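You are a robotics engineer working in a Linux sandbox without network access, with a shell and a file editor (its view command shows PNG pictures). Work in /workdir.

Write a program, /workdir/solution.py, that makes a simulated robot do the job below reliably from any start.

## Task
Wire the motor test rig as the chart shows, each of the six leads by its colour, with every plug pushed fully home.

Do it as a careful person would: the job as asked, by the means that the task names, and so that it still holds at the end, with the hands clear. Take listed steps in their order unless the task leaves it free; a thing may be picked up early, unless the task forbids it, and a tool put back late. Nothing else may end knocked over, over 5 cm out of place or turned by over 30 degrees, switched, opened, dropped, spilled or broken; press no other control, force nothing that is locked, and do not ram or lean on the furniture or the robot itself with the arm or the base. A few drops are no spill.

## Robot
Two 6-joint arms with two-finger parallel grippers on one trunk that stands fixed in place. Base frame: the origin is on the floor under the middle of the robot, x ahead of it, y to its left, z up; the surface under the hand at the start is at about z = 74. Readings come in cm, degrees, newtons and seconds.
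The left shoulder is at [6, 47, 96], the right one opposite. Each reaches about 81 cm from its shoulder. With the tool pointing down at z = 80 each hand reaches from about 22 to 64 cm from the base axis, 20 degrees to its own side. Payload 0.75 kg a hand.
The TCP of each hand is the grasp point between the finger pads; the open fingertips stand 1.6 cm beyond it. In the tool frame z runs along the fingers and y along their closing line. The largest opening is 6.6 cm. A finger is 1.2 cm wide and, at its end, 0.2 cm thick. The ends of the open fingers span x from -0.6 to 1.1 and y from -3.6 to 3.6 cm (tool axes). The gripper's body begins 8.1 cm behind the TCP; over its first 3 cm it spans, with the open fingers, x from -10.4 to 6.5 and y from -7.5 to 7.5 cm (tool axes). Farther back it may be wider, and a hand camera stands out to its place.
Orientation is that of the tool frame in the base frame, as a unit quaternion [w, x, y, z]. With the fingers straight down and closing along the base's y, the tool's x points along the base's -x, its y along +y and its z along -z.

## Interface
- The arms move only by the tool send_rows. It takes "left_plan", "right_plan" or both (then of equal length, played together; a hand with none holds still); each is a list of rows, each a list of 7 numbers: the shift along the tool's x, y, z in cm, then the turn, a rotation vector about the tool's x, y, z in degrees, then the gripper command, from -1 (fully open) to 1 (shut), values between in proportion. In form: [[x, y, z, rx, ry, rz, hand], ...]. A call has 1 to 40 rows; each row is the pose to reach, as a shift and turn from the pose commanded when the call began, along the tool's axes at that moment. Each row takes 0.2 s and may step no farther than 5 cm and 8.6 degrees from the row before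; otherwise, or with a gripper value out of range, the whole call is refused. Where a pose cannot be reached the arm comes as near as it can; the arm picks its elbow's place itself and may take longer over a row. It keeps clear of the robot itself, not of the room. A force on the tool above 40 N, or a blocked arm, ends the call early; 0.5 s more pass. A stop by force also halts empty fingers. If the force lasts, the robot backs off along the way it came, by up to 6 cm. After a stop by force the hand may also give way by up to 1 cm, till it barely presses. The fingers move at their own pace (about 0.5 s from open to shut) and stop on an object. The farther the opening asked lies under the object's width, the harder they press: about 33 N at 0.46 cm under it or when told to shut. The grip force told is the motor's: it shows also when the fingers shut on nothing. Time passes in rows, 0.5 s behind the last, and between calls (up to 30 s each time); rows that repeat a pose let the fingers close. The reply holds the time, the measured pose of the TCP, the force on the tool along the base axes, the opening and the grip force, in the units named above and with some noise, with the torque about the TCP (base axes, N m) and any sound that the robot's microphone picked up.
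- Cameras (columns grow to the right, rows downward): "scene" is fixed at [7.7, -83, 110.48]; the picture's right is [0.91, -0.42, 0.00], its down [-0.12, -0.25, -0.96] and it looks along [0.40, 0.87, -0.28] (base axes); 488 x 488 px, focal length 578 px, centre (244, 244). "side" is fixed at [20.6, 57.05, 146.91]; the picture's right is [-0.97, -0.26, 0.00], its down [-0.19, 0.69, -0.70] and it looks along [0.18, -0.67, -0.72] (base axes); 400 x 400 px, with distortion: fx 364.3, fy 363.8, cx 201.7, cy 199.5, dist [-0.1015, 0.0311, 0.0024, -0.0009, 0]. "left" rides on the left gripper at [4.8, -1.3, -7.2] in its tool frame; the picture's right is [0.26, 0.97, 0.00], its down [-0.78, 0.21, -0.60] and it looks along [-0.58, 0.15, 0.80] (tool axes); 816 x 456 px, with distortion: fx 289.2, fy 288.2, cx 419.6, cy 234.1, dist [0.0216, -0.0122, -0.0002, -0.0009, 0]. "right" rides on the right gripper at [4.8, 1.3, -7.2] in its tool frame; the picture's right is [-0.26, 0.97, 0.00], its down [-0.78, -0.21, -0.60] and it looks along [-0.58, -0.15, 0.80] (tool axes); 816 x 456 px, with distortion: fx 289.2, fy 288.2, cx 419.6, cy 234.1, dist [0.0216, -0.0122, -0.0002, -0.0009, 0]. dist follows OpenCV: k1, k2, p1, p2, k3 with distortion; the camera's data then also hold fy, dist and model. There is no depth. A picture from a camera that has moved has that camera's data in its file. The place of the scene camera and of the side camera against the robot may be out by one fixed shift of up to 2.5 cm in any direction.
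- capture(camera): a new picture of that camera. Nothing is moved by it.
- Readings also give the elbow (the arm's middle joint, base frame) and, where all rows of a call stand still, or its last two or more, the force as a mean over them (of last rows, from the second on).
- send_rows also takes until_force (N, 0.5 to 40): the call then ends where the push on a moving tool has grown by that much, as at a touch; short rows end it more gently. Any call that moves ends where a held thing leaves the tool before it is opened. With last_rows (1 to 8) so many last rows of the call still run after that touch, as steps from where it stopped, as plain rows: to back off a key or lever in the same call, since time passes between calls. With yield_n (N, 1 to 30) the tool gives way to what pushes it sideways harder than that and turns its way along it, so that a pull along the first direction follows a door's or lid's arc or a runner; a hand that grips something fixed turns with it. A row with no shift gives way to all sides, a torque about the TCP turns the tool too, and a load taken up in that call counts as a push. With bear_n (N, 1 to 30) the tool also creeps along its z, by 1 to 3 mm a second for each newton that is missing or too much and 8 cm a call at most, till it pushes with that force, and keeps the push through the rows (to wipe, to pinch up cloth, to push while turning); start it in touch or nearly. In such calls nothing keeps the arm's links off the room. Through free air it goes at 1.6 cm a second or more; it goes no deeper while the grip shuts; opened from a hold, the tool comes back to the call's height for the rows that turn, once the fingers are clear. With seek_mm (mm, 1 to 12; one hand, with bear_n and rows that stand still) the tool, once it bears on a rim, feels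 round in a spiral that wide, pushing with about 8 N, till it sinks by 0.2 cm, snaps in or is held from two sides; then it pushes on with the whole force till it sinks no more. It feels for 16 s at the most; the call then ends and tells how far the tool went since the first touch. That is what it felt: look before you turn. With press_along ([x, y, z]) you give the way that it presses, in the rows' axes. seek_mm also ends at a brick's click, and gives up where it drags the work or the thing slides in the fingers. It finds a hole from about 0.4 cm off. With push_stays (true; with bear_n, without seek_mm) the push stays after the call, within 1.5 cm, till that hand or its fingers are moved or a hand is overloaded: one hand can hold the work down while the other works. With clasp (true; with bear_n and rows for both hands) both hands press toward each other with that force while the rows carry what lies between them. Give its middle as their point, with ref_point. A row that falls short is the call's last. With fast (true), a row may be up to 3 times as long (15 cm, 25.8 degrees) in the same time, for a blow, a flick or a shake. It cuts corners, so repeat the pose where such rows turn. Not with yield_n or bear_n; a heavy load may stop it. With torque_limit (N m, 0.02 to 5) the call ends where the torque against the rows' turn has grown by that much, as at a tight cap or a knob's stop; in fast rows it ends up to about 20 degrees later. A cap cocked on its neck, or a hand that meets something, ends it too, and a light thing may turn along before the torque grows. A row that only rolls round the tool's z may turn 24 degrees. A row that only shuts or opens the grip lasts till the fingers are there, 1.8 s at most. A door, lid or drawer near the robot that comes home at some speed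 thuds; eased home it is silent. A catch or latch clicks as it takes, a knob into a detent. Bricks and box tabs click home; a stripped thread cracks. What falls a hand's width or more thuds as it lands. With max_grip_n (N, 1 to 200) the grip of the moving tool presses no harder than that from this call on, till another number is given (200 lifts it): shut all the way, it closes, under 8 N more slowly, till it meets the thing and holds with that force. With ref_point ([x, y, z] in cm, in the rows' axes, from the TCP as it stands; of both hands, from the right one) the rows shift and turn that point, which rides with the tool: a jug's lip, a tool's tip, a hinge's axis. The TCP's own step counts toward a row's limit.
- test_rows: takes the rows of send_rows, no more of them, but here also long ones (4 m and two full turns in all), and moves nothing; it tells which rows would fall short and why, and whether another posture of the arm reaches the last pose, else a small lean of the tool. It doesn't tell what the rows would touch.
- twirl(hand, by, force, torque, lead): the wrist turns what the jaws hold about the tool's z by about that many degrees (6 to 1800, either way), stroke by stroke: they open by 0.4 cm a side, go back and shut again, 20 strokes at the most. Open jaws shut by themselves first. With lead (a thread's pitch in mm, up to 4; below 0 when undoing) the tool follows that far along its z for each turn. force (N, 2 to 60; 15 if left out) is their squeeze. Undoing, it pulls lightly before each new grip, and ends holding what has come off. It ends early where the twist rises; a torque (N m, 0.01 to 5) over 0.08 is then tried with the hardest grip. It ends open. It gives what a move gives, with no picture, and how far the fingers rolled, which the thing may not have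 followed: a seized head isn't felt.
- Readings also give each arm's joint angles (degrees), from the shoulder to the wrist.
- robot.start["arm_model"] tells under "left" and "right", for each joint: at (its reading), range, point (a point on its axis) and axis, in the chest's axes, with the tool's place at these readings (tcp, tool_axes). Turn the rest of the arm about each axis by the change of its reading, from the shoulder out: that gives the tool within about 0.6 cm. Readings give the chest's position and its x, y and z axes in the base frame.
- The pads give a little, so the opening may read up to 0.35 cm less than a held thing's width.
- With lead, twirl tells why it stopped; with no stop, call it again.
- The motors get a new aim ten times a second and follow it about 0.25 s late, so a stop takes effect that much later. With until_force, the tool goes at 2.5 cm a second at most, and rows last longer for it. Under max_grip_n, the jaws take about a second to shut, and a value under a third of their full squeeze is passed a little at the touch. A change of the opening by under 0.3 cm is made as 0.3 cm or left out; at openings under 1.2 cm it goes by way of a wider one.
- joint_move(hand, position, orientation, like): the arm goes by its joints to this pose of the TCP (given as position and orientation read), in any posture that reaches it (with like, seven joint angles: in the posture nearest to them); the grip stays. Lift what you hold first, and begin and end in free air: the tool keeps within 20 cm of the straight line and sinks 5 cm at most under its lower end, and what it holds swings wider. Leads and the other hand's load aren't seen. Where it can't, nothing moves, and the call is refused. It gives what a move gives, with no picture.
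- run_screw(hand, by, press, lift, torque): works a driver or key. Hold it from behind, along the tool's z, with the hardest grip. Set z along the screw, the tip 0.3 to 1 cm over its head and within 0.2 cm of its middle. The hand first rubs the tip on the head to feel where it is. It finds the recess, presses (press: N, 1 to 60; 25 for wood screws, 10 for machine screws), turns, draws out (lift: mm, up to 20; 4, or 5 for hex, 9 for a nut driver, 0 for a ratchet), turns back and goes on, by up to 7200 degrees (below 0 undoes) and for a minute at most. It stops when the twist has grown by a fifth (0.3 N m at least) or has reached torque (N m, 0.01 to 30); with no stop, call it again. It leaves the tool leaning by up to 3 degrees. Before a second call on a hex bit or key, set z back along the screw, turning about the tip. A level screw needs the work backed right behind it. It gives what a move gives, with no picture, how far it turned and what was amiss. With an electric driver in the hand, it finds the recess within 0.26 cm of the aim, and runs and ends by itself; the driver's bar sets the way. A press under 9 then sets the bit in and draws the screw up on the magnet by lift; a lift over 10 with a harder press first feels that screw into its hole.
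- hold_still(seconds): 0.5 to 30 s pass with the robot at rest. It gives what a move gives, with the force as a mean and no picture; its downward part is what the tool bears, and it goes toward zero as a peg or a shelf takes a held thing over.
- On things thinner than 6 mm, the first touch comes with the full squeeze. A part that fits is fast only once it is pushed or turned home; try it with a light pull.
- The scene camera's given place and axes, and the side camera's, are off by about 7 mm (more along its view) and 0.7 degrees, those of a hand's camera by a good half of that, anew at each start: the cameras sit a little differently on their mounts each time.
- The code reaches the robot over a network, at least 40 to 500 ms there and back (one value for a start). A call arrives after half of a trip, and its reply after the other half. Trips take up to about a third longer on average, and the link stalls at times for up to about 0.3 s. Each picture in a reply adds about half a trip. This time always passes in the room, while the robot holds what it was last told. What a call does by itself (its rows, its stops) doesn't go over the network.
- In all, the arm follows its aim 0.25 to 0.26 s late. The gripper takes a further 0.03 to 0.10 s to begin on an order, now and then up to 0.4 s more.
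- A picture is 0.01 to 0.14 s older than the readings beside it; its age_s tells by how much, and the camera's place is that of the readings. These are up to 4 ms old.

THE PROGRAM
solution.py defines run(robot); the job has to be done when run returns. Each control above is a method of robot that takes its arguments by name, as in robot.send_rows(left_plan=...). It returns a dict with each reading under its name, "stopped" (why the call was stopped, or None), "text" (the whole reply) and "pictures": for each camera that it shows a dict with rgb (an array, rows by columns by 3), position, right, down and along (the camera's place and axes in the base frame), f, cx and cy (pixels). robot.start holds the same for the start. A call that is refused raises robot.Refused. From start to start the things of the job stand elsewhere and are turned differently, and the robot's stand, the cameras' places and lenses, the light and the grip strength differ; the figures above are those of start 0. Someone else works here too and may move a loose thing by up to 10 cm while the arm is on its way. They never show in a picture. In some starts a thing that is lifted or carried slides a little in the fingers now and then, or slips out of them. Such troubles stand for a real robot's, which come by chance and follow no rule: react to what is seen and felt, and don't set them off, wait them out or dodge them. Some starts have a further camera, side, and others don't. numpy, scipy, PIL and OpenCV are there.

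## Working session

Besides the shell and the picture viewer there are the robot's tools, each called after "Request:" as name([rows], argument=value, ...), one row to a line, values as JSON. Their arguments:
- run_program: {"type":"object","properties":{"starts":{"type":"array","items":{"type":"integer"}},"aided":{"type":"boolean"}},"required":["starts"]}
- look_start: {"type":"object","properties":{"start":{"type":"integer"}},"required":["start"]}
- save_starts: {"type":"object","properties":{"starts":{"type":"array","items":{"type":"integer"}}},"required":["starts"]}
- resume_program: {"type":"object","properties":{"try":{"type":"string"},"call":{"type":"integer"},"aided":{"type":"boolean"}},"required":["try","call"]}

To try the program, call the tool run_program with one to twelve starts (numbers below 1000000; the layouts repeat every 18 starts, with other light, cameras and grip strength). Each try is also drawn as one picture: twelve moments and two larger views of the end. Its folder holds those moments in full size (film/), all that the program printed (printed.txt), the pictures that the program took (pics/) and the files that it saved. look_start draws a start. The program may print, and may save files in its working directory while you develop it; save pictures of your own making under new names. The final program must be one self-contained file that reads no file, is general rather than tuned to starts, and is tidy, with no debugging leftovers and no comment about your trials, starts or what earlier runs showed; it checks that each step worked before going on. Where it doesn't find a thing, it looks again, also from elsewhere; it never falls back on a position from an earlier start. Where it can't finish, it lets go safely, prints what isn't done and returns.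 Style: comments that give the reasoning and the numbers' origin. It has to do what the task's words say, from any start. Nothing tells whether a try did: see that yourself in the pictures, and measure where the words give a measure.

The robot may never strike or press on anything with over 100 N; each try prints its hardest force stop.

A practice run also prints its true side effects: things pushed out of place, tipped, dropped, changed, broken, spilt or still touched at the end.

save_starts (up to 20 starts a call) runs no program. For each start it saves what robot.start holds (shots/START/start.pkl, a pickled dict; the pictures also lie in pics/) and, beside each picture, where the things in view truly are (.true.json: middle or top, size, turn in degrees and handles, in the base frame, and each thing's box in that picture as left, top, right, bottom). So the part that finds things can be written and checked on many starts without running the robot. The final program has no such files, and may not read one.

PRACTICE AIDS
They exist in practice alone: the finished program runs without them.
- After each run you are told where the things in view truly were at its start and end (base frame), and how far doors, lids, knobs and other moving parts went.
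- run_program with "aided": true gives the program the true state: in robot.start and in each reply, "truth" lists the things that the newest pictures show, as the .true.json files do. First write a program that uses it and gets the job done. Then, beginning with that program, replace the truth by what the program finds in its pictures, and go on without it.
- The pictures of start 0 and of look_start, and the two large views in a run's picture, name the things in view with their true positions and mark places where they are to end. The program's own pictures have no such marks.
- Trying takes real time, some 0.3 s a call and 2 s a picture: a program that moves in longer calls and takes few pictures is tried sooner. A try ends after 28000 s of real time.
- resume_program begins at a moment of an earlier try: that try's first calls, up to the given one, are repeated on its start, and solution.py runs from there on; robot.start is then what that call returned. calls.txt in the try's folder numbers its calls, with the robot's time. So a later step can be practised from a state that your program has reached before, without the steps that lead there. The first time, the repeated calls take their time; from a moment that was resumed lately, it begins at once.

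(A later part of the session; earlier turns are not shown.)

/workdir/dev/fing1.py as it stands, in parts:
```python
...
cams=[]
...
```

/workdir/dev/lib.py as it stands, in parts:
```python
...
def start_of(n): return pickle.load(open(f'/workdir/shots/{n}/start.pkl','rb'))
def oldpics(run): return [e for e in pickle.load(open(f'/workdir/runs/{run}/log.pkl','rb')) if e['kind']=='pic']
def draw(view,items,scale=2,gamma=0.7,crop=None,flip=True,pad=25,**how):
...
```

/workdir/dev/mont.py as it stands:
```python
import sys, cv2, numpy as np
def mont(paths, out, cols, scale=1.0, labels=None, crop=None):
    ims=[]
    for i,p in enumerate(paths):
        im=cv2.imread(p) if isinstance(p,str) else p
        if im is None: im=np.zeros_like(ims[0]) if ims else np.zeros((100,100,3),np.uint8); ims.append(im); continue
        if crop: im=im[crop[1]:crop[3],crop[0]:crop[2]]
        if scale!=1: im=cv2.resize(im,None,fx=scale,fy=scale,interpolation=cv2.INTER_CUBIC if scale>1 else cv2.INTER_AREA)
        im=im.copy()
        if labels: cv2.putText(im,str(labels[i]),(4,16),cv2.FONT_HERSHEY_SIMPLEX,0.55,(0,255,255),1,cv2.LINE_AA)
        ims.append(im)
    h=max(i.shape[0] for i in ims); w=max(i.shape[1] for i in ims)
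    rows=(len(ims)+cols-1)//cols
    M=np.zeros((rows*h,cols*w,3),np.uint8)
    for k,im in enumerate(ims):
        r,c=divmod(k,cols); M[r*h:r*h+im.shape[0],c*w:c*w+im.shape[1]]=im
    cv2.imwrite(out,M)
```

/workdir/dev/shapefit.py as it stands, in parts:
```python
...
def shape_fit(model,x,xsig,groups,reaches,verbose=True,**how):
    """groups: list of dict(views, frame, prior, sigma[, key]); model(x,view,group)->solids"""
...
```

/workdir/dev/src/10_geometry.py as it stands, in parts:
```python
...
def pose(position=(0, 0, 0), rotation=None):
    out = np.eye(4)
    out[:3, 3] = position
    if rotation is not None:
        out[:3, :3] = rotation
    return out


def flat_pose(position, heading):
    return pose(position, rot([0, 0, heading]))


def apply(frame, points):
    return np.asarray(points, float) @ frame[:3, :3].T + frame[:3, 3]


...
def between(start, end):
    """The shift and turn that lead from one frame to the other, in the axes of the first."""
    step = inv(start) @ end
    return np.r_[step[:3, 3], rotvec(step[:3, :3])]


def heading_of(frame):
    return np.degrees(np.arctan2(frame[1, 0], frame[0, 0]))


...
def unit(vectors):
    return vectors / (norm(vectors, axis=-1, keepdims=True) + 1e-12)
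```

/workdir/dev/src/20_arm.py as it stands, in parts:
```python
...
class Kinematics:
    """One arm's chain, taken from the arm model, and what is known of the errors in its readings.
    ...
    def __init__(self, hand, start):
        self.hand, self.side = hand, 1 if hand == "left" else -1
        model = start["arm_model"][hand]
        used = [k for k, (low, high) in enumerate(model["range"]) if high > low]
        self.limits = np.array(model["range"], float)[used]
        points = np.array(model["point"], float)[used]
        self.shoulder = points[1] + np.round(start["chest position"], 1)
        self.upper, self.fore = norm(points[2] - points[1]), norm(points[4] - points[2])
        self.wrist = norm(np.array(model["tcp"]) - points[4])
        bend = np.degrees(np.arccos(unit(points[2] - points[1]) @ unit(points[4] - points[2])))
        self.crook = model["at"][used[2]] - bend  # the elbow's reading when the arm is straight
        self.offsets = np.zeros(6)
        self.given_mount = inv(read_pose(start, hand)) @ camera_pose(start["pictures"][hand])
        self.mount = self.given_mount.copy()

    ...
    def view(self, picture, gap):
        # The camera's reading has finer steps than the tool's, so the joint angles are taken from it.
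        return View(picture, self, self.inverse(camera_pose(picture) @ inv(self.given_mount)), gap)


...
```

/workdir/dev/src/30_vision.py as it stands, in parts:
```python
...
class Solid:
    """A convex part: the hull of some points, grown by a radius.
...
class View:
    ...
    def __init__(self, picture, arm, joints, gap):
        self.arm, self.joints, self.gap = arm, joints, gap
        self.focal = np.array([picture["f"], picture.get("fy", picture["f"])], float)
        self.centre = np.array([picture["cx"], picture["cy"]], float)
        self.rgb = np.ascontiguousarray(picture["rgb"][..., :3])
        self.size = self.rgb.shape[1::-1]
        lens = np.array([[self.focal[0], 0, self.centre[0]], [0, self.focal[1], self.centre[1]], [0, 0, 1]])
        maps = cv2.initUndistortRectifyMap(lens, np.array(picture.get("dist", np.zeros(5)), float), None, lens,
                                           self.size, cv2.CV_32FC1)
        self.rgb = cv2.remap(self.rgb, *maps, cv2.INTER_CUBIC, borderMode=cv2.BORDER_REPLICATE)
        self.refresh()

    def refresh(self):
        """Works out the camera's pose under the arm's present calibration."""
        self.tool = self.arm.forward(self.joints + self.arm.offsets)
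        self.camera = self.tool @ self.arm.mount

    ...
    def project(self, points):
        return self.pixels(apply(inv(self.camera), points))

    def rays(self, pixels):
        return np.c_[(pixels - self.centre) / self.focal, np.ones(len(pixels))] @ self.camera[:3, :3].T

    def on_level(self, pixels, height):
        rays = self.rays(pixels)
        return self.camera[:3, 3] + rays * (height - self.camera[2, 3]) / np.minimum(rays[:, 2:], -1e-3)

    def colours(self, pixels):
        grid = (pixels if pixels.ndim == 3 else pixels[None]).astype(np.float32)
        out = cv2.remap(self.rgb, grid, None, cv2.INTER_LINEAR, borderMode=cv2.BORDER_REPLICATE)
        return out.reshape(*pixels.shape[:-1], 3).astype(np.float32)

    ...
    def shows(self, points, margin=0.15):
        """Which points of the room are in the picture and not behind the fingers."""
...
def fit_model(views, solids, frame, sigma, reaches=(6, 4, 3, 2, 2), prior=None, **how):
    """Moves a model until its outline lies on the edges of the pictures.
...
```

View /workdir/v/a.png

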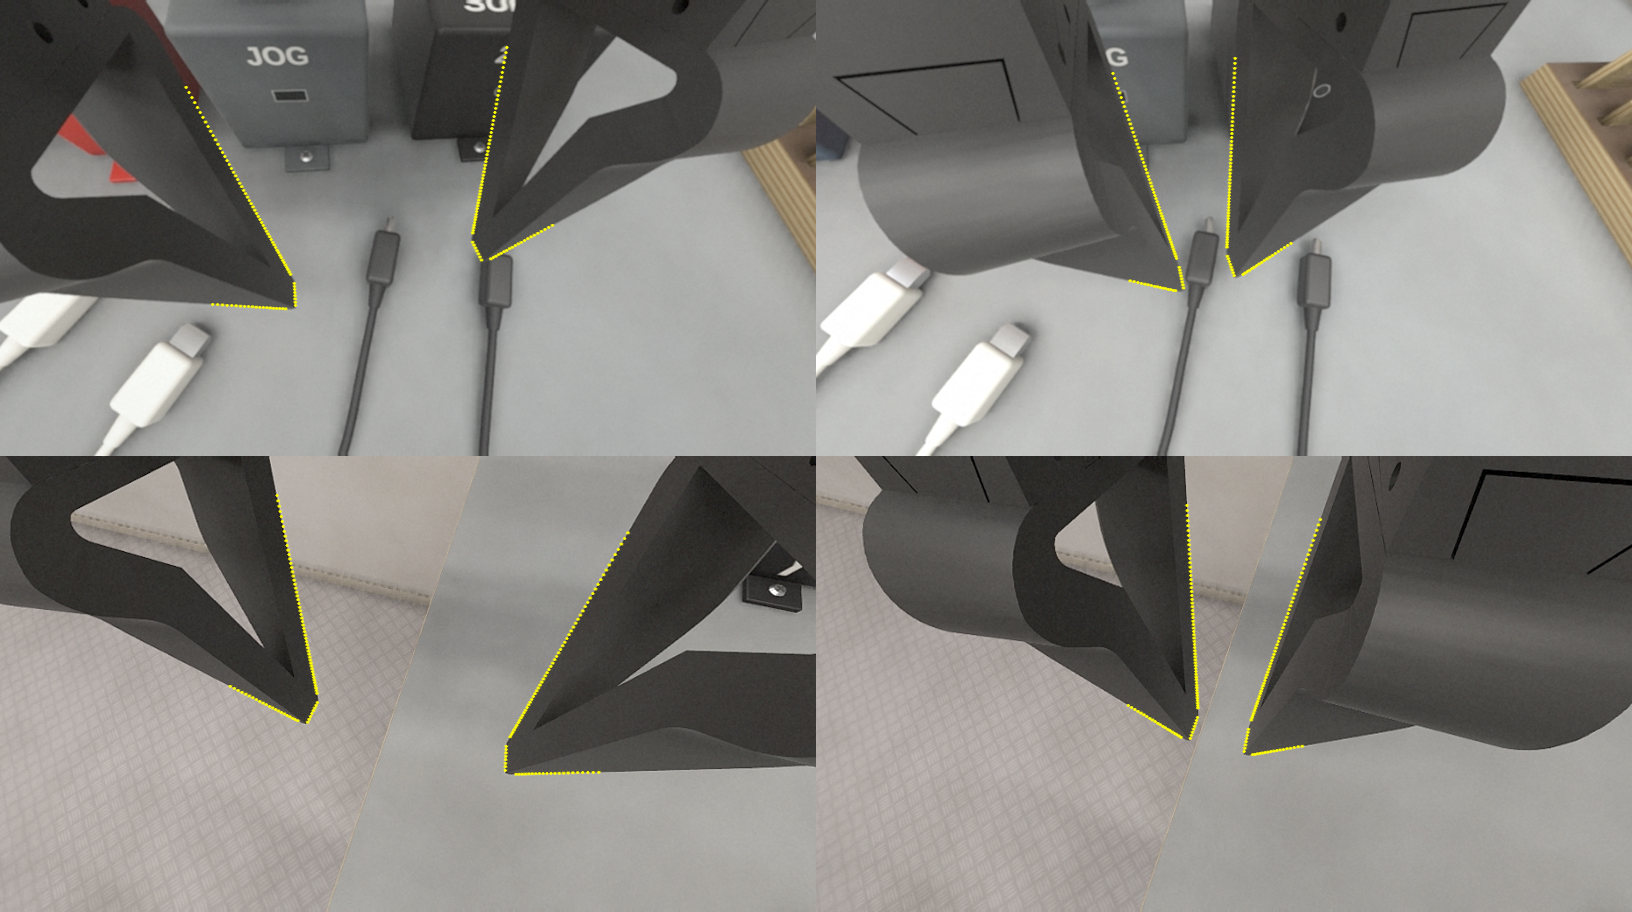

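```bash
cd /workdir/dev; cat > src/40_hand.py <<'EOF'
# ------------------------------------------------------------------ the hand and its calibration

# The finger on the +y side in the tool's frame, with the jaws shut (measured from the hand camera's pictures).
# These hulls cover it generously and tell what it hides: the wedge, the round knuckle and the root.
FINGER = [
    Solid([(-0.14, 0, 1.66), (0.87, 0, 1.68), (-0.14, 0.2, 1.66), (0.85, 0.2, 1.68), (-2.96, 0.78, -6),
           (2.0, 0.6, -4.2), (2.06, 2.9, -4.5), (-2.4, 3.2, -6)], look=None),
    rod(1, [(0.62, 1.15), (3.5, 1.15)], (1.75, 0, -4.95), look=None),
    box((-3.0, 2.0), (0.78, 3.9), (-8.0, -5.6), look=None),
]
# The three straight edges that always stand out against the background: front, tip and back.
FINGER_EDGES = np.array([[(-0.22, 0.016, 1.41), (-2.31, 0.597, -4.25)],
                         [(-0.09, -0.008, 1.65), (0.81, 0.003, 1.675)],
                         [(0.854, 0.245, 1.57), (1.344, 1.32, -0.89)]])


def finger_edges(view):
    shift = [0, view.gap / 2, 0]
    return [Solid((edge + shift) * [1, side, 1]) for edge in FINGER_EDGES for side in (1, -1)]
EOF
cat > fing3.py <<'EOF'
from fing1 import *
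import lib
exec(open('src/40_hand.py').read(),lib.__dict__)
ims=[]
for c in cams[2:]:
    f=fit_model([c[1][i] for i in (0,3,6)],lib.finger_edges,np.eye(4),[.5,.5,.5,2,2,2],reaches=(16,10,6,3,2),fingers=False,step=1)
    print(between(np.eye(4),f.frame),f.share,f.spread)
    for i in (0,5):
        v=c[1][i]; v.tool=f.frame; v.arm.mount0=v.arm.mount; m=v.arm.mount; v.arm.mount=inv(f.frame)@m
        g=np.stack(np.meshgrid(np.arange(816),np.arange(456)),-1).reshape(-1,2).astype(float)
        s=v.shows(v.camera[:3,3]+v.rays(g)*30,0).reshape(456,816); v.arm.mount=m
        im=draw(v,[],1,flip=False); im[s&~cv2.erode(s.astype(np.uint8),np.ones((3,3))).astype(bool)]=(0,0,255); ims.append(im[::-1,::-1])
mont(ims,'../v/a.png',2)
EOF
python3 fing3.py | tail -n +5
```

```text
[ 0.05  0.02 -0.    0.25 -0.06  0.08] 0.9908898710649837 [0.   0.   0.01 0.05 0.1  0.06]
[-0.   -0.07 -0.05 -0.17 -0.19 -0.12] 0.944398674276734 [0.   0.   0.01 0.06 0.12 0.07]
```

View /workdir/v/a.png

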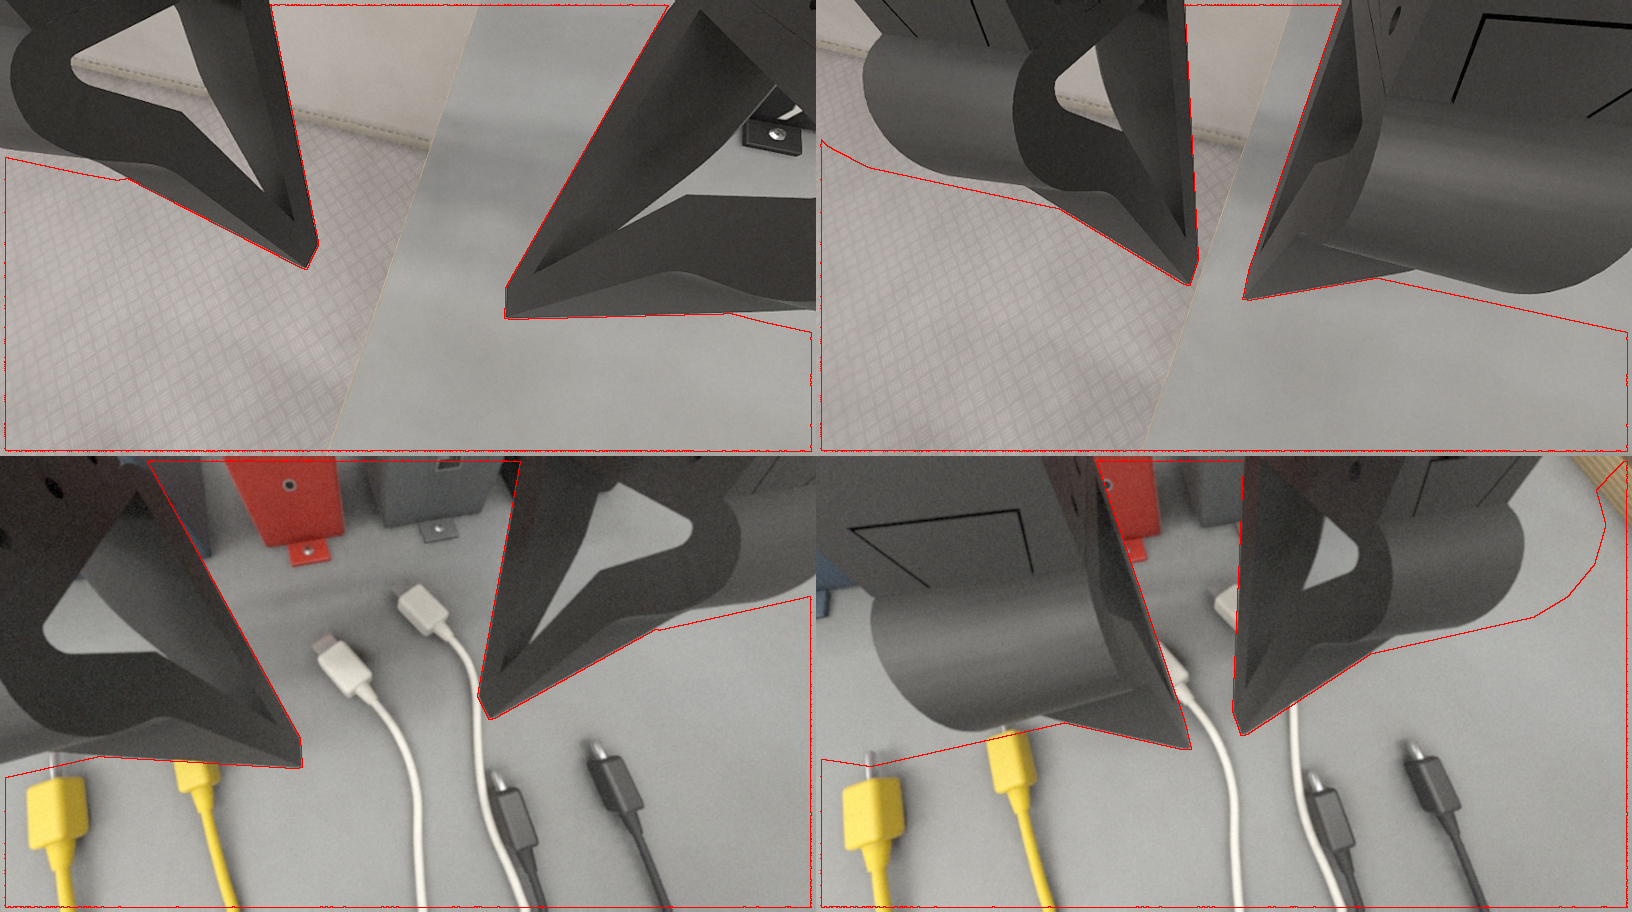

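```bash
cd /workdir/dev; cat >> src/40_hand.py <<'EOF'


def calibrate_mount(arm, views):
    """Finds where the camera sits on the tool from the fingers' edges; tells whether they were found."""
    for view in views:
        view.camera = arm.given_mount
    # The stated error of a hand camera is about 4 mm and 0.4 degrees, up to 40 pixels at the fingers.
    starts = [pose([x, y, 0]) for x in (-0.4, 0, 0.4) for y in (-0.5, 0, 0.5)]
    fits = [fit_model(views, finger_edges, start, [0.5, 0.5, 0.5, 0.6, 0.6, 0.6], (16, 10, 6, 3, 2),
                      prior=np.eye(4), fingers=False, step=1.0) for start in starts]
    best = max(fits, key=lambda fit: fit.share)
    arm.mount = arm.seen_mount = inv(best.frame) @ arm.given_mount
    for view in views:
        view.refresh()
    return best.share > 0.6


def keypoints(view):
    """Directions (in the camera's axes) and descriptors of the distinct spots outside the fingers."""
    if view.spots is None:
        grey = cv2.cvtColor(view.rgb, cv2.COLOR_RGB2GRAY)
        grey = (255 * (grey / 255) ** 0.7).astype(np.uint8)
        found, described = cv2.SIFT_create(1500, contrastThreshold=0.025).detectAndCompute(grey, None)
        # SIFT doubles the picture first, which shifts its results by a quarter pixel.
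        pixels = np.array([spot.pt for spot in found]).reshape(-1, 2) - 0.25
        described = np.zeros((0, 128), np.float32) if described is None else described
        free = view.shows(view.camera[:3, 3] + 30 * view.rays(pixels), 0.25)
        view.spots = ((pixels[free] - view.centre) / view.focal,
                      np.sqrt(described[free] / (described[free].sum(1, keepdims=True) + 1e-9)))
    return view.spots


def matched_spots(first, second):
    """The spots that two pictures share, checked for being consistent with some camera motion."""
    if second not in first.matches:
        (here, looks), (there, others) = keypoints(first), keypoints(second)
        first.matches[second] = np.zeros((0, 4))
        if min(len(here), len(there)) >= 15:
            likeness = looks @ others.T
            top = np.argsort(-likeness, axis=1)[:, :2]
            nearest, runner_up = (2 - 2 * np.take_along_axis(likeness, top, 1)).T
            mutual = likeness.argmax(0)[top[:, 0]] == np.arange(len(here))
            pairs = np.c_[here, there[top[:, 0]]][mutual & (nearest < 0.75 ** 2 * runner_up)]
            if len(pairs) >= 15:
                _, good = cv2.findEssentialMat(pairs[:, :2], pairs[:, 2:], np.eye(3), cv2.RANSAC, 0.999,
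                                               1 / first.focal[0])
                if good is not None and good.sum() >= 12:
                    first.matches[second] = pairs[good[:, 0] > 0]
    return first.matches[second]


def calibrate_joints(arms, views):
    """Finds the joint offsets under which the rays to matched spots meet; gives the median miss in pixels."""
    pairs = [(i, j, matched_spots(views[i], views[j])) for i, j in itertools.combinations(range(len(views)), 2)
             if 3 < norm(views[i].camera[:3, 3] - views[j].camera[:3, 3]) < 32]
    pairs = [(i, j, spots[::len(spots) // 60 + 1]) for i, j, spots in pairs if len(spots)]
    if len(pairs) < len(views):
        return np.inf
    first, second = (np.concatenate([np.full(len(pair[2]), pair[k]) for pair in pairs]) for k in (0, 1))
    spots = np.vstack([pair[2] for pair in pairs])
    here, there = np.c_[spots[:, :2], np.ones(len(spots))], np.c_[spots[:, 2:], np.ones(len(spots))]
    # The wrist's offsets reach several degrees; the mount is known from the fingers to about 0.4 mm and 0.2 degrees.
    sigma = np.tile([1.5, 1.5, 1.5, 5, 5, 5, 0.02, 0.02, 0.03, 0.1, 0.1, 0.1], len(arms))

    def misses(values):
        for arm, own in zip(arms, (values * sigma).reshape(-1, 12)):
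            arm.offsets, arm.mount = own[:6], pose(own[6:9], rot(own[9:])) @ arm.seen_mount
        for view in views:
            view.refresh()
        cameras = np.array([view.camera for view in views])
        axes_a, axes_b = cameras[first, :3, :3], cameras[second, :3, :3]
        ray_a, ray_b = np.einsum("nij,nj->ni", axes_a, here), np.einsum("nij,nj->ni", axes_b, there)
        base = cameras[second, :3, 3] - cameras[first, :3, 3]
        plane_a, plane_b = np.cross(base, ray_a), np.cross(base, ray_b)
        slopes = np.c_[np.einsum("ni,nij->nj", plane_a, axes_b[:, :, :2]),
                       np.einsum("ni,nij->nj", plane_b, axes_a[:, :, :2])]
        return views[0].focal[0] * (plane_a * ray_b).sum(1) / norm(slopes, axis=1)

    values = np.concatenate([np.r_[arm.offsets, np.zeros(6)] for arm in arms]) / sigma
    for tolerance in (30, 20, 10, 6, 4, 2, 1, 1, 0.6, 0.6, 0.6):
        miss = misses(values)
        slope = np.array([(misses(values + 1e-3 * step) - miss) / 1e-3 for step in np.eye(len(values))]).T
        # Each spot enters many pairs, so a single match is trusted to only four times the tolerance.
        weight = 1 / (1 + (miss / tolerance) ** 2) ** 2 / (4 * tolerance) ** 2
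        values = values - np.linalg.solve(slope.T @ (weight[:, None] * slope) + np.eye(len(values)),
                                          slope.T @ (weight * miss) + values)
    return float(np.median(np.abs(misses(values))))
EOF
python3 - <<'EOF'
p='/workdir/dev/src/30_vision.py'; s=open(p).read()
s=s.replace("""        self.arm, self.joints, self.gap = arm, joints, gap
""","""        self.arm, self.joints, self.gap = arm, joints, gap
        self.spots, self.matches = None, {}
""")
open(p,'w').write(s)
p='/workdir/dev/src/20_arm.py'; s=open(p).read()
s=s.replace("self.mount = self.given_mount.copy()","self.mount = self.seen_mount = self.given_mount")
open(p,'w').write(s)
EOF
cat > cal1.py <<'EOF'
from lib import *
import time,sys
def load(s,sub=None):
    st=start_of(s); arms={h:Kinematics(h,st) for h in ('left','right')}
    F=oldpics(f'006_start{s}'); P=oldpics(f'005_start{s}')
    for h,a in arms.items():
        V=[a.view(e['pic'],e['r'][h+'_finger_gap']) for e in F if e['h']==h]
        ok=calibrate_mount(a,[V[i] for i in (0,3,6)])
    V=[arms[e['h']].view(e['pic'],e['r'][e['h']+'_finger_gap']) for e in P]
    return arms,V
if __name__=='__main__':
  for s in (0,9):
    arms,V=load(s)
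    for a in arms.values(): print('mount',between(a.given_mount,a.mount))
    ref=None
    for sub in (V,V[0::3],V[1::3],V[2::3]):
        for a in arms.values(): a.offsets=np.zeros(6)
        for v in V: v.refresh()
        t=time.time(); m=calibrate_joints(list(arms.values()),sub)
        print(s,len(sub),round(m,3),round(time.time()-t,1),*[(a.offsets,between(np.eye(4),a.mount@inv(a.seen_mount))) for a in arms.values()])
        for v in V: v.refresh()
        C=np.array([v.tool[:3,3] for v in V])
        if ref is None: ref=C; pickle.dump({h:(a.offsets,a.mount) for h,a in arms.items()},open(f'cal{s}.pkl','wb'))
        else: print('   diff mm',10*(C-ref)[2:38].mean(0),10*(C-ref)[2:38].std(0),10*(C-ref)[38:].mean(0),10*(C-ref)[38:].std(0))
EOF
export OMP_NUM_THREADS=1 OPENBLAS_NUM_THREADS=1; time python3 cal1.py
```

```text
mount [-0.24  0.17 -0.54  0.02  0.35  0.39]
mount [-0.28  0.25 -0.34  0.31 -0.02 -0.12]
0 78 0.254 60.5 (array([ 0.37,  0.47, -0.18, -3.53,  1.56, -4.52]), array([-0.01, -0.02, -0.03,  0.1 ,  0.05,  0.  ])) (array([ 2.42,  0.72, -0.7 , -3.91, -2.37, -3.63]), array([-0.03,  0.02,  0.02, -0.09,  0.03, -0.  ]))
0 26 0.228 0.7 (array([ 0.37,  0.45, -0.16, -3.55,  1.51, -4.49]), array([ 0.  , -0.  , -0.  ,  0.05,  0.01,  0.  ])) (array([ 2.45,  0.81, -0.82, -3.94, -2.32, -3.55]), array([-0.01,  0.  ,  0.  , -0.09, -0.02, -0.  ]))
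   diff mm [ 0.05 -0.09  0.12] [0.07 0.03 0.04] [ 0.29  0.35 -0.13] [0.17 0.06 0.09]
0 26 0.292 0.7 (array([ 0.4 ,  0.49, -0.21, -3.54,  1.59, -4.48]), array([-0.  , -0.  , -0.  ,  0.06, -0.03,  0.  ])) (array([ 2.44,  0.7 , -0.72, -3.94, -2.35, -3.63]), array([-0.  ,  0.01,  0.  , -0.09,  0.06, -0.  ]))
   diff mm [-0.11 -0.22  0.04] [0.08 0.02 0.01] [0.02 0.11 0.23] [0.05 0.03 0.04]
0 26 0.226 0.7 (array([ 0.39,  0.39, -0.08, -3.47,  1.53, -4.5 ]), array([-0.  , -0.  ,  0.  ,  0.05,  0.01,  0.  ])) (array([ 2.45,  0.74, -0.75, -3.86, -2.35, -3.71]), array([-0.01,  0.  ,  0.01, -0.03,  0.03, -0.  ]))
   diff mm [-0.51 -0.02  0.2 ] [0.03 0.08 0.06] [-0.05  0.38  0.08] [0.15 0.04 0.03]
mount [0.25 0.37 0.36 0.12 0.72 0.46]
mount [-0.07  0.25 -0.23 -0.03  0.31  0.47]
9 78 0.227 42.2 (array([-0.1 , -0.2 ,  0.26,  0.71, -0.83,  4.03]), array([ 0.01,  0.  , -0.02,  0.18, -0.07, -0.  ])) (array([-0.49, -0.18,  0.12,  0.78,  0.14,  0.59]), array([-0.01, -0.02, -0.01, -0.11, -0.25,  0.  ]))
9 26 0.223 0.6 (array([-0.1 , -0.06,  0.1 ,  0.68, -0.8 ,  4.1 ]), array([-0. , -0. ,  0. ,  0.1, -0. , -0. ])) (array([-0.5 , -0.05, -0.02,  0.68,  0.1 ,  0.68]), array([-0.  , -0.  , -0.01, -0.09, -0.08,  0.  ]))
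   diff mm [ 0.45 -0.32 -0.39] [0.14 0.08 0.1 ] [ 0.75  0.3  -0.3 ] [0.12 0.16 0.13]
9 26 0.225 0.6 (array([-0.13, -0.05,  0.2 ,  0.75, -0.92,  4.09]), array([ 0.  , -0.  , -0.  ,  0.11, -0.03, -0.  ])) (array([-0.45, -0.07,  0.05,  0.81,  0.17,  0.62]), array([ 0.  , -0.  , -0.  , -0.06, -0.09,  0.  ]))
   diff mm [ 0.24 -0.07 -1.02] [0.12 0.07 0.16] [-0.05  0.33 -0.54] [0.15 0.04 0.13]
9 26 0.216 0.6 (array([-0.16, -0.24,  0.19,  0.73, -0.86,  4.  ]), array([-0.  ,  0.  , -0.  ,  0.04,  0.  , -0.  ])) (array([-0.51, -0.22, -0.03,  0.76,  0.22,  0.52]), array([-0.  , -0.  , -0.  , -0.06, -0.08,  0.  ]))
   diff mm [ 0.72 -0.02  0.73] [0.05 0.08 0.08] [0.84 0.25 1.06] [0.18 0.12 0.11]
real	1m48.816s
user	1m51.193s
sys	0m1.544s
```

```bash
cd /workdir/dev; cat > rig0.py <<'EOF'
from cal1 import *
def loadcal(s):
    st=start_of(s); arms={h:Kinematics(h,st) for h in ('left','right')}
    for h,(o,m) in pickle.load(open(f'cal{s}.pkl','rb')).items(): arms[h].offsets=o; arms[h].mount=arms[h].seen_mount=m
    return arms,[arms[e['h']].view(e['pic'],e['r'][e['h']+'_finger_gap']) for e in oldpics(f'005_start{s}')]
def ortho(V,frame,us,vs,maxd=25,mincos=0.5):
    """plane x=0 of the frame; picture right = -y, up = z"""
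    g=np.stack(np.meshgrid(us,vs),-1); P=apply(frame,np.c_[np.zeros(g[...,0].size),-g[...,0].ravel(),g[...,1].ravel()])
    acc=[]
    for v in V:
        d=P-v.camera[:3,3]; ok=v.shows(P)&(norm(d,axis=1)<maxd)&(unit(d)@frame[:3,0]>mincos)
        if not ok.any(): continue
        c=v.colours(v.project(P).reshape(*g.shape)).reshape(-1,3); c[~ok]=np.nan; acc.append(c)
    import warnings; warnings.simplefilter('ignore')
    return np.nan_to_num(np.nanmedian(acc,0)).reshape(len(vs),len(us),3)
if __name__=='__main__':
    arms,V=loadcal(0)
    def gp(i,x,y,y0): return V[i].on_level(np.array([[815-x/2,455-(y0+y/2)]]),74)[0]
    U={'driver':(gp(76,638,497,130),gp(76,1567,447,130)),'X':(gp(20,250,520,130),gp(20,507,520,130)),'Z':(gp(20,620,523,130),gp(20,840,523,130)),
       'probe':(gp(52,655,422,100),gp(52,820,430,100)),'jog':(gp(52,920,440,100),gp(52,1203,461,100)),'supply':(gp(44,952,452,100),gp(44,1218,465,100))}
    for k,(a,b) in U.items(): print(k,(a+b)/2,norm(a-b),np.degrees(np.arctan2((a-b)[1],(a-b)[0]))-90)
    g=np.stack(np.meshgrid(np.arange(32,-42,-0.045),np.arange(68,50,-0.045)),-1); P=np.c_[g[...,1].ravel(),g[...,0].ravel(),np.full(g[...,0].size,74.)]
    a,b=U['driver']; F=flat_pose((a+b)/2,np.degrees(np.arctan2((a-b)[1],(a-b)[0]))-90)
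    im=ortho([v for v in V if v.arm.hand=='right'],F,np.arange(-12,12,0.015),np.arange(7,-1,-0.015))
    im=(255*(im/255)**0.7).astype(np.uint8)[...,::-1].copy()
    for u in range(-12,12): cv2.line(im,(int((u+12)/0.015),0),(int((u+12)/0.015),15),(0,0,255)); cv2.putText(im,str(-u),(int((u+12)/0.015)+2,28),0,0.45,(0,0,255))
    for z in range(0,7): cv2.line(im,(0,int((7-z)/0.015)),(15,int((7-z)/0.015)),(0,0,255)); cv2.putText(im,str(z),(18,int((7-z)/0.015)),0,0.45,(0,0,255))
    cv2.imwrite('../v/a.png',im)
EOF
time python3 rig0.py
```

```text
driver [51.62 -4.29 74.  ] 22.47680208161826 1.1032899983716646
X [51.17 21.11 74.  ] 5.3044072210910835 1.5734888734408372
Z [51.29 13.21 74.  ] 5.359888492667614 1.5159275566384736
probe [ 51.94 -21.38  74.  ] 4.693532663794471 3.059531959311343
jog [ 52.04 -29.73  74.  ] 6.6990775685597805 0.7937015253246074
supply [ 52.39 -39.81  74.  ] 7.818170391523751 0.7251894512993147
real	0m59.197s
user	1m19.124s
sys	0m8.697s
```

View /workdir/v/a.png

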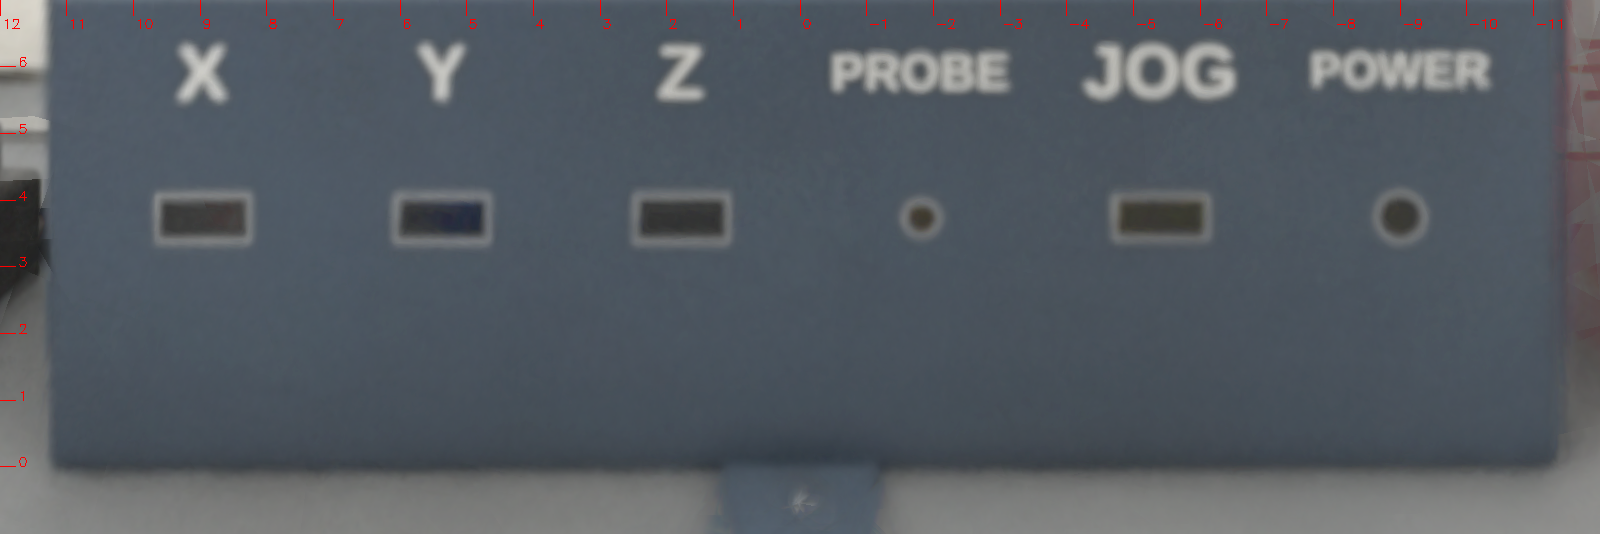

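```bash
cd /workdir/dev; cat > rig1.py <<'EOF'
from rig0 import *
arms,V=loadcal(0)
def lab(im,us,vs):
    im=(255*(im/255)**0.6).astype(np.uint8)[...,::-1].copy(); d=us[1]-us[0]
    for u in range(int(np.ceil(us[0])),int(us[-1])+1): x=int((u-us[0])/d); cv2.line(im,(x,0),(x,10),(0,0,255)); cv2.putText(im,str(-u),(x+2,22),0,0.4,(0,0,255))
    for z in range(int(np.ceil(vs[-1])),int(vs[0])+1): y=int((vs[0]-z)/d); cv2.line(im,(0,y),(10,y),(0,0,255)); cv2.putText(im,str(z),(12,y),0,0.4,(0,0,255))
    return im
ims=[]
for p in ([51.2,21.11],[51.94,-21.38],[52.1,-29.73],[52.35,-39.81]):
    us,vs=np.arange(-5,5,0.025),np.arange(11,-1,-0.025); F=flat_pose([*p,74],1.1)
    W=[v for v in V if norm(v.camera[:3,3]-F[:3,3])<21]
    ims.append(lab(ortho(W,F,us,vs,mincos=0.7),us,vs))
for p,z in (([51.2,21.11],2.2),([51.94,-21.38],7),([52.1,-29.73],7),([52.35,-39.81],7)):
    us,vs=np.arange(-5,5,0.025),np.arange(11,-3,-0.025); F=flat_pose([*p,74+z],1.1)@pose(rotation=rot([0,90,0]))
    W=[v for v in V if norm(v.camera[:3,3]-F[:3,3])<35 and v.camera[2,3]>90]
    ims.append(lab(ortho(W,F,us,vs,maxd=40,mincos=0.4),us,vs))
mont(ims,'../v/a.png',4)
EOF
time python3 rig1.py
```

```text
real	0m25.131s
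user	0m44.243s
sys	0m2.185s
```

View /workdir/v/a.png

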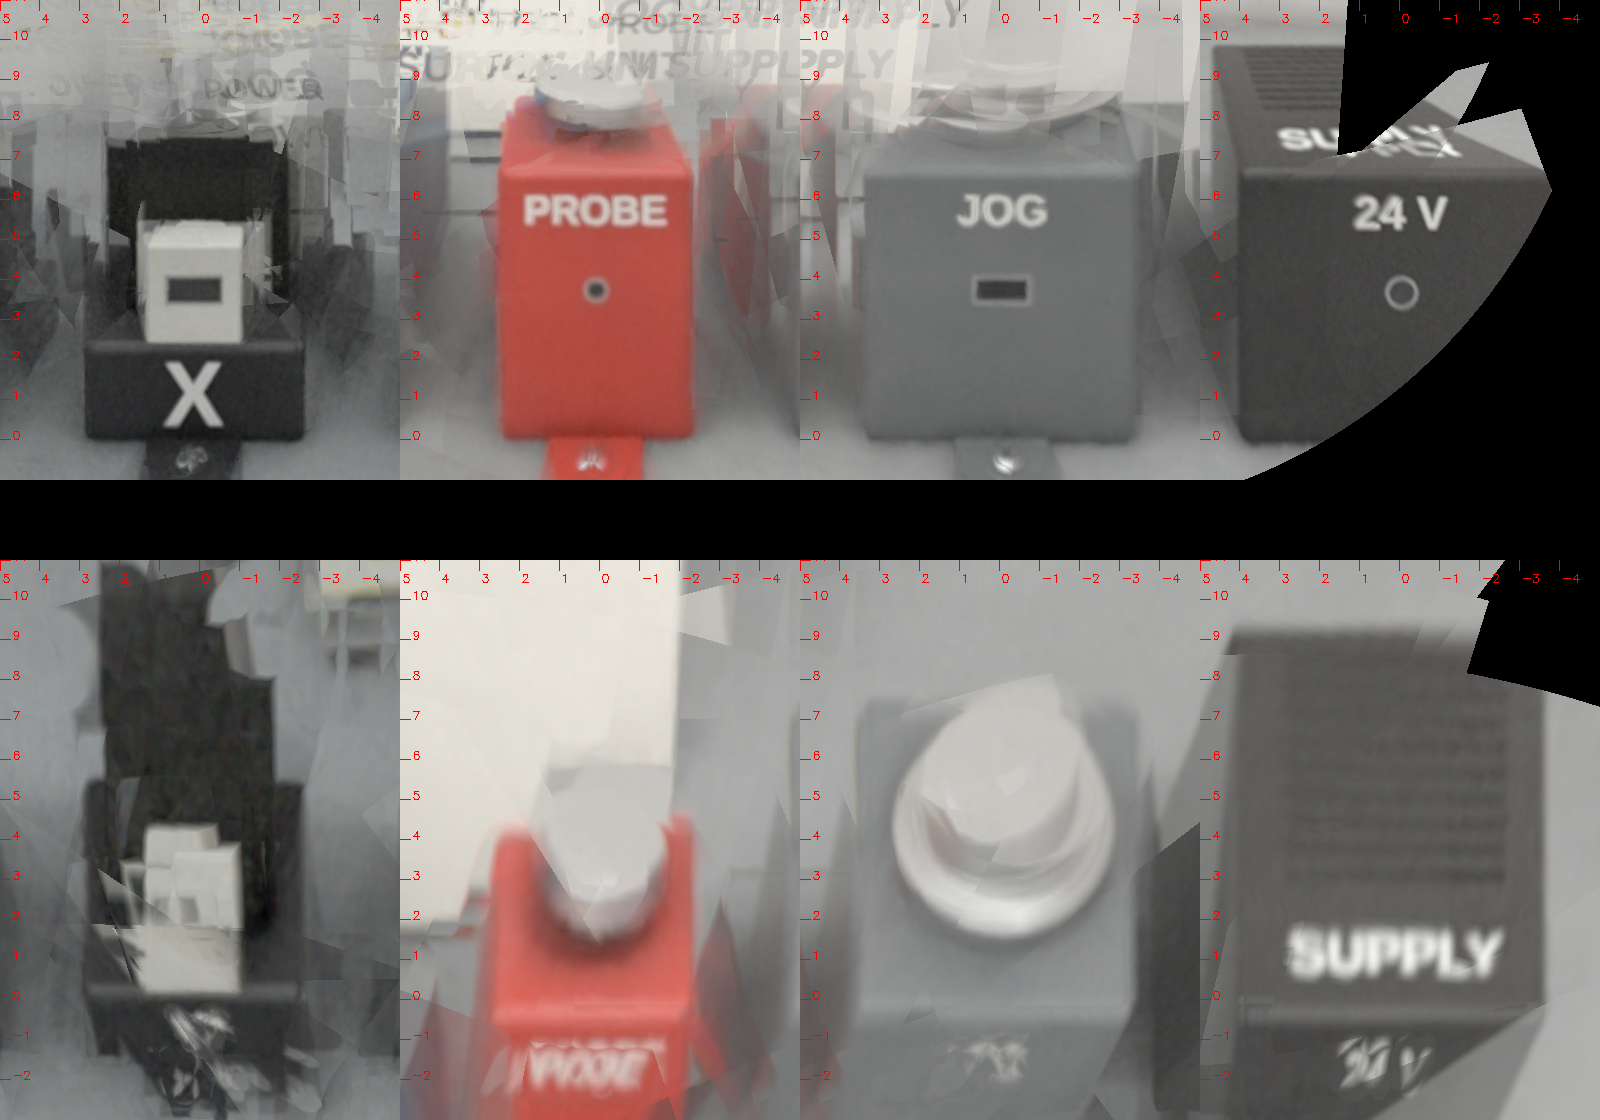

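```bash
cd /workdir/dev; cat > rig2.py <<'EOF'
from rig0 import *
from shapefit import *
def tab(t): return [box((-t[0],0.1),(-t[1],t[1]),(0,t[2]))]
def sock(kind,y,z,w,h,x=0.,look=LINE):
    return box((x,x),(y-w,y+w),(z-h,z+h),look=look) if kind=='r' else rod(0,[(x,w)],(0,y,z),look=look)
M={}
M['driver']=(lambda x:[box((0,x[0]),(-x[1],x[1]),(0,x[2]),x[3])]+tab(x[4:7])+[sock('r',x[7]*k,x[8],x[9],x[10]) for k in (2.5,1.5,0.5)]+[sock('c',-0.5*x[7],x[8],x[11],0),sock('r',-1.5*x[7],x[8],x[12],x[13]),sock('c',-2.5*x[7],x[8],x[14],0)],
   [8,11.3,7.2,0.3,2,1.15,0.2,3.6,3.7,0.69,0.36,0.26,0.69,0.33,0.36],[[51.62,-4.29]])
M['motor']=(lambda x:[box((0,x[0]),(-x[1],x[1]),(0,x[2]),x[3])]+tab(x[4:7])+[box((x[7],x[8]),(-x[9],x[9]),(x[2],x[10]),0.08,look=LIGHT),sock('r',0,x[11],x[12],x[13],x[7],DARK),
    box((x[14],x[15]),(-x[16],x[16]),(x[2],x[17]),x[18])],
   [7,2.7,2.4,0.25,2,1.15,0.2,0.0,1.9,1.2,5.0,3.7,0.68,0.33,1.8,6,2.1,7,0.3],[[51.1,29.1],[51.2,21.25],[51.3,13.25]])
M['probe']=(lambda x:[box((0,x[0]),(-x[1],x[1]),(0,x[2]),x[3])]+tab(x[4:7])+[sock('c',0,x[7],x[8],0),rod(2,[(x[9],x[11]),(x[10],x[11])],(x[12],0,0))],[4.6,2.4,6.7,0.3,2,1.15,0.2,3.7,0.26,7.7,8.2,1.7,2.3],[[51.94,-21.3]])
M['jog']=(lambda x:[box((0,x[0]),(-x[1],x[1]),(0,x[2]),x[3])]+tab(x[4:7])+[sock('r',0,x[7],x[8],x[9]),rod(2,[(x[2],x[11]),(x[10],x[11])],(x[12],0,0)),rod(2,[(x[10],x[14]),(x[13],x[14])],(x[12],0,0))],[7.6,3.4,6.7,0.3,2,1.15,0.2,3.7,0.69,0.33,7.2,2.7,3.9,8.3,2.1],[[52.1,-29.77]])
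M['supply']=(lambda x:[box((0,x[0]),(-x[1],x[1]),(0,x[2]),x[3])]+tab(x[4:7])+[sock('c',0,x[7],x[8],0)],[9.6,3.9,6.7,0.3,2,1.15,0.2,3.7,0.36],[[52.35,-39.81]])
if __name__=='__main__':
    arms,V=loadcal(0); ims=[]
    for name,(f,x,ps) in M.items():
        G=[]
        for p in ps:
            F=flat_pose([*p,74],1.1); c=apply(F,[0,0,3.7])
            W=[v for v in V if v.shows(c[None])[0] and norm(v.camera[:3,3]-c)<40 and unit(c-v.camera[:3,3])[0]>0.4]
            G.append(dict(views=W,frame=F,prior=F,sigma=[1,1,0.03,0.1,0.1,3]))
        x,s=shape_fit(lambda x,v,g:f(x),x,0.4,G,[10,8,6,5,4,3,2,2],verbose=False)
        print(name,np.round(x,3).tolist(),'\n   ',s)
        for g in G:
            print('   ',len(g['views']),g['frame'][:3,3],heading_of(g['frame']).round(2),np.median([fit_model([v],f(x),g['frame'],[1e-3]*6,(2,)).share for v in g['views']]).round(2))
        g=G[len(G)//2]; W=sorted(g['views'],key=lambda v:norm(v.camera[:3,3]-g['frame'][:3,3]))
        for v in (W[2],W[len(W)*3//4]):
            im=draw(v,[(f(x),g['frame'])],3,crop='auto',pad=8); k=min(320/im.shape[1],380/im.shape[0]); ims.append(cv2.resize(im,None,fx=k,fy=k,interpolation=cv2.INTER_AREA))
    mont(ims[0::2]+ims[1::2],'../v/a.png',5)
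EOF
time python3 rig2.py
```

```text
driver [8.895, 11.427, 7.317, 0.103, 1.657, 1.259, 0.038, 3.622, 3.869, 0.704, 0.341, 0.252, 0.698, 0.316, 0.354] 
    [0.03 0.01 0.02 0.03 0.01 0.01 0.03 0.   0.01 0.01 0.   0.01 0.01 0.01 0.01]
    22 [51.6  -4.25 73.87] 1.2 0.78
motor [5.519, 2.734, 2.541, 0.152, 1.634, 1.185, 0.182, -0.045, 1.347, 1.202, 5.051, 3.921, 0.685, 0.322, 1.851, 5.336, 2.05, 7.383, 0.045] 
    [0.02 0.   0.01 0.02 0.01 0.   0.01 0.01 0.01 0.   0.01 0.01 0.   0.   0.02 0.02 0.   0.01 0.02]
    22 [51.17 29.28 73.79] 0.88 0.8
    25 [51.26 21.26 73.82] 0.69 0.81
    22 [51.35 13.27 73.83] 0.75 0.85
probe [5.024, 2.463, 6.849, 0.248, 1.571, 1.179, 0.173, 3.914, 0.263, 7.681, 8.269, 1.694, 2.555] 
    [0.03 0.01 0.02 0.02 0.02 0.01 0.02 0.01 0.01 0.01 0.01 0.01 0.03]
    18 [ 51.97 -21.26  73.83] 0.93 0.9
jog [7.959, 3.486, 6.926, 0.239, 1.574, 1.232, 0.16, 3.945, 0.698, 0.323, 7.188, 2.738, 4.063, 8.685, 2.073] 
    [0.03 0.01 0.02 0.02 0.01 0.01 0.02 0.01 0.01 0.01 0.02 0.01 0.02 0.01 0.01]
    24 [ 52.15 -29.77  73.79] 1.03 0.76
supply [9.818, 3.916, 6.873, 0.193, 1.61, 1.191, 0.147, 3.876, 0.349] 
    [0.04 0.01 0.02 0.03 0.02 0.01 0.02 0.02 0.01]
    18 [ 52.34 -39.75  73.83] 1.33 0.77
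real	0m10.650s
user	0m10.682s
sys	0m0.265s
```

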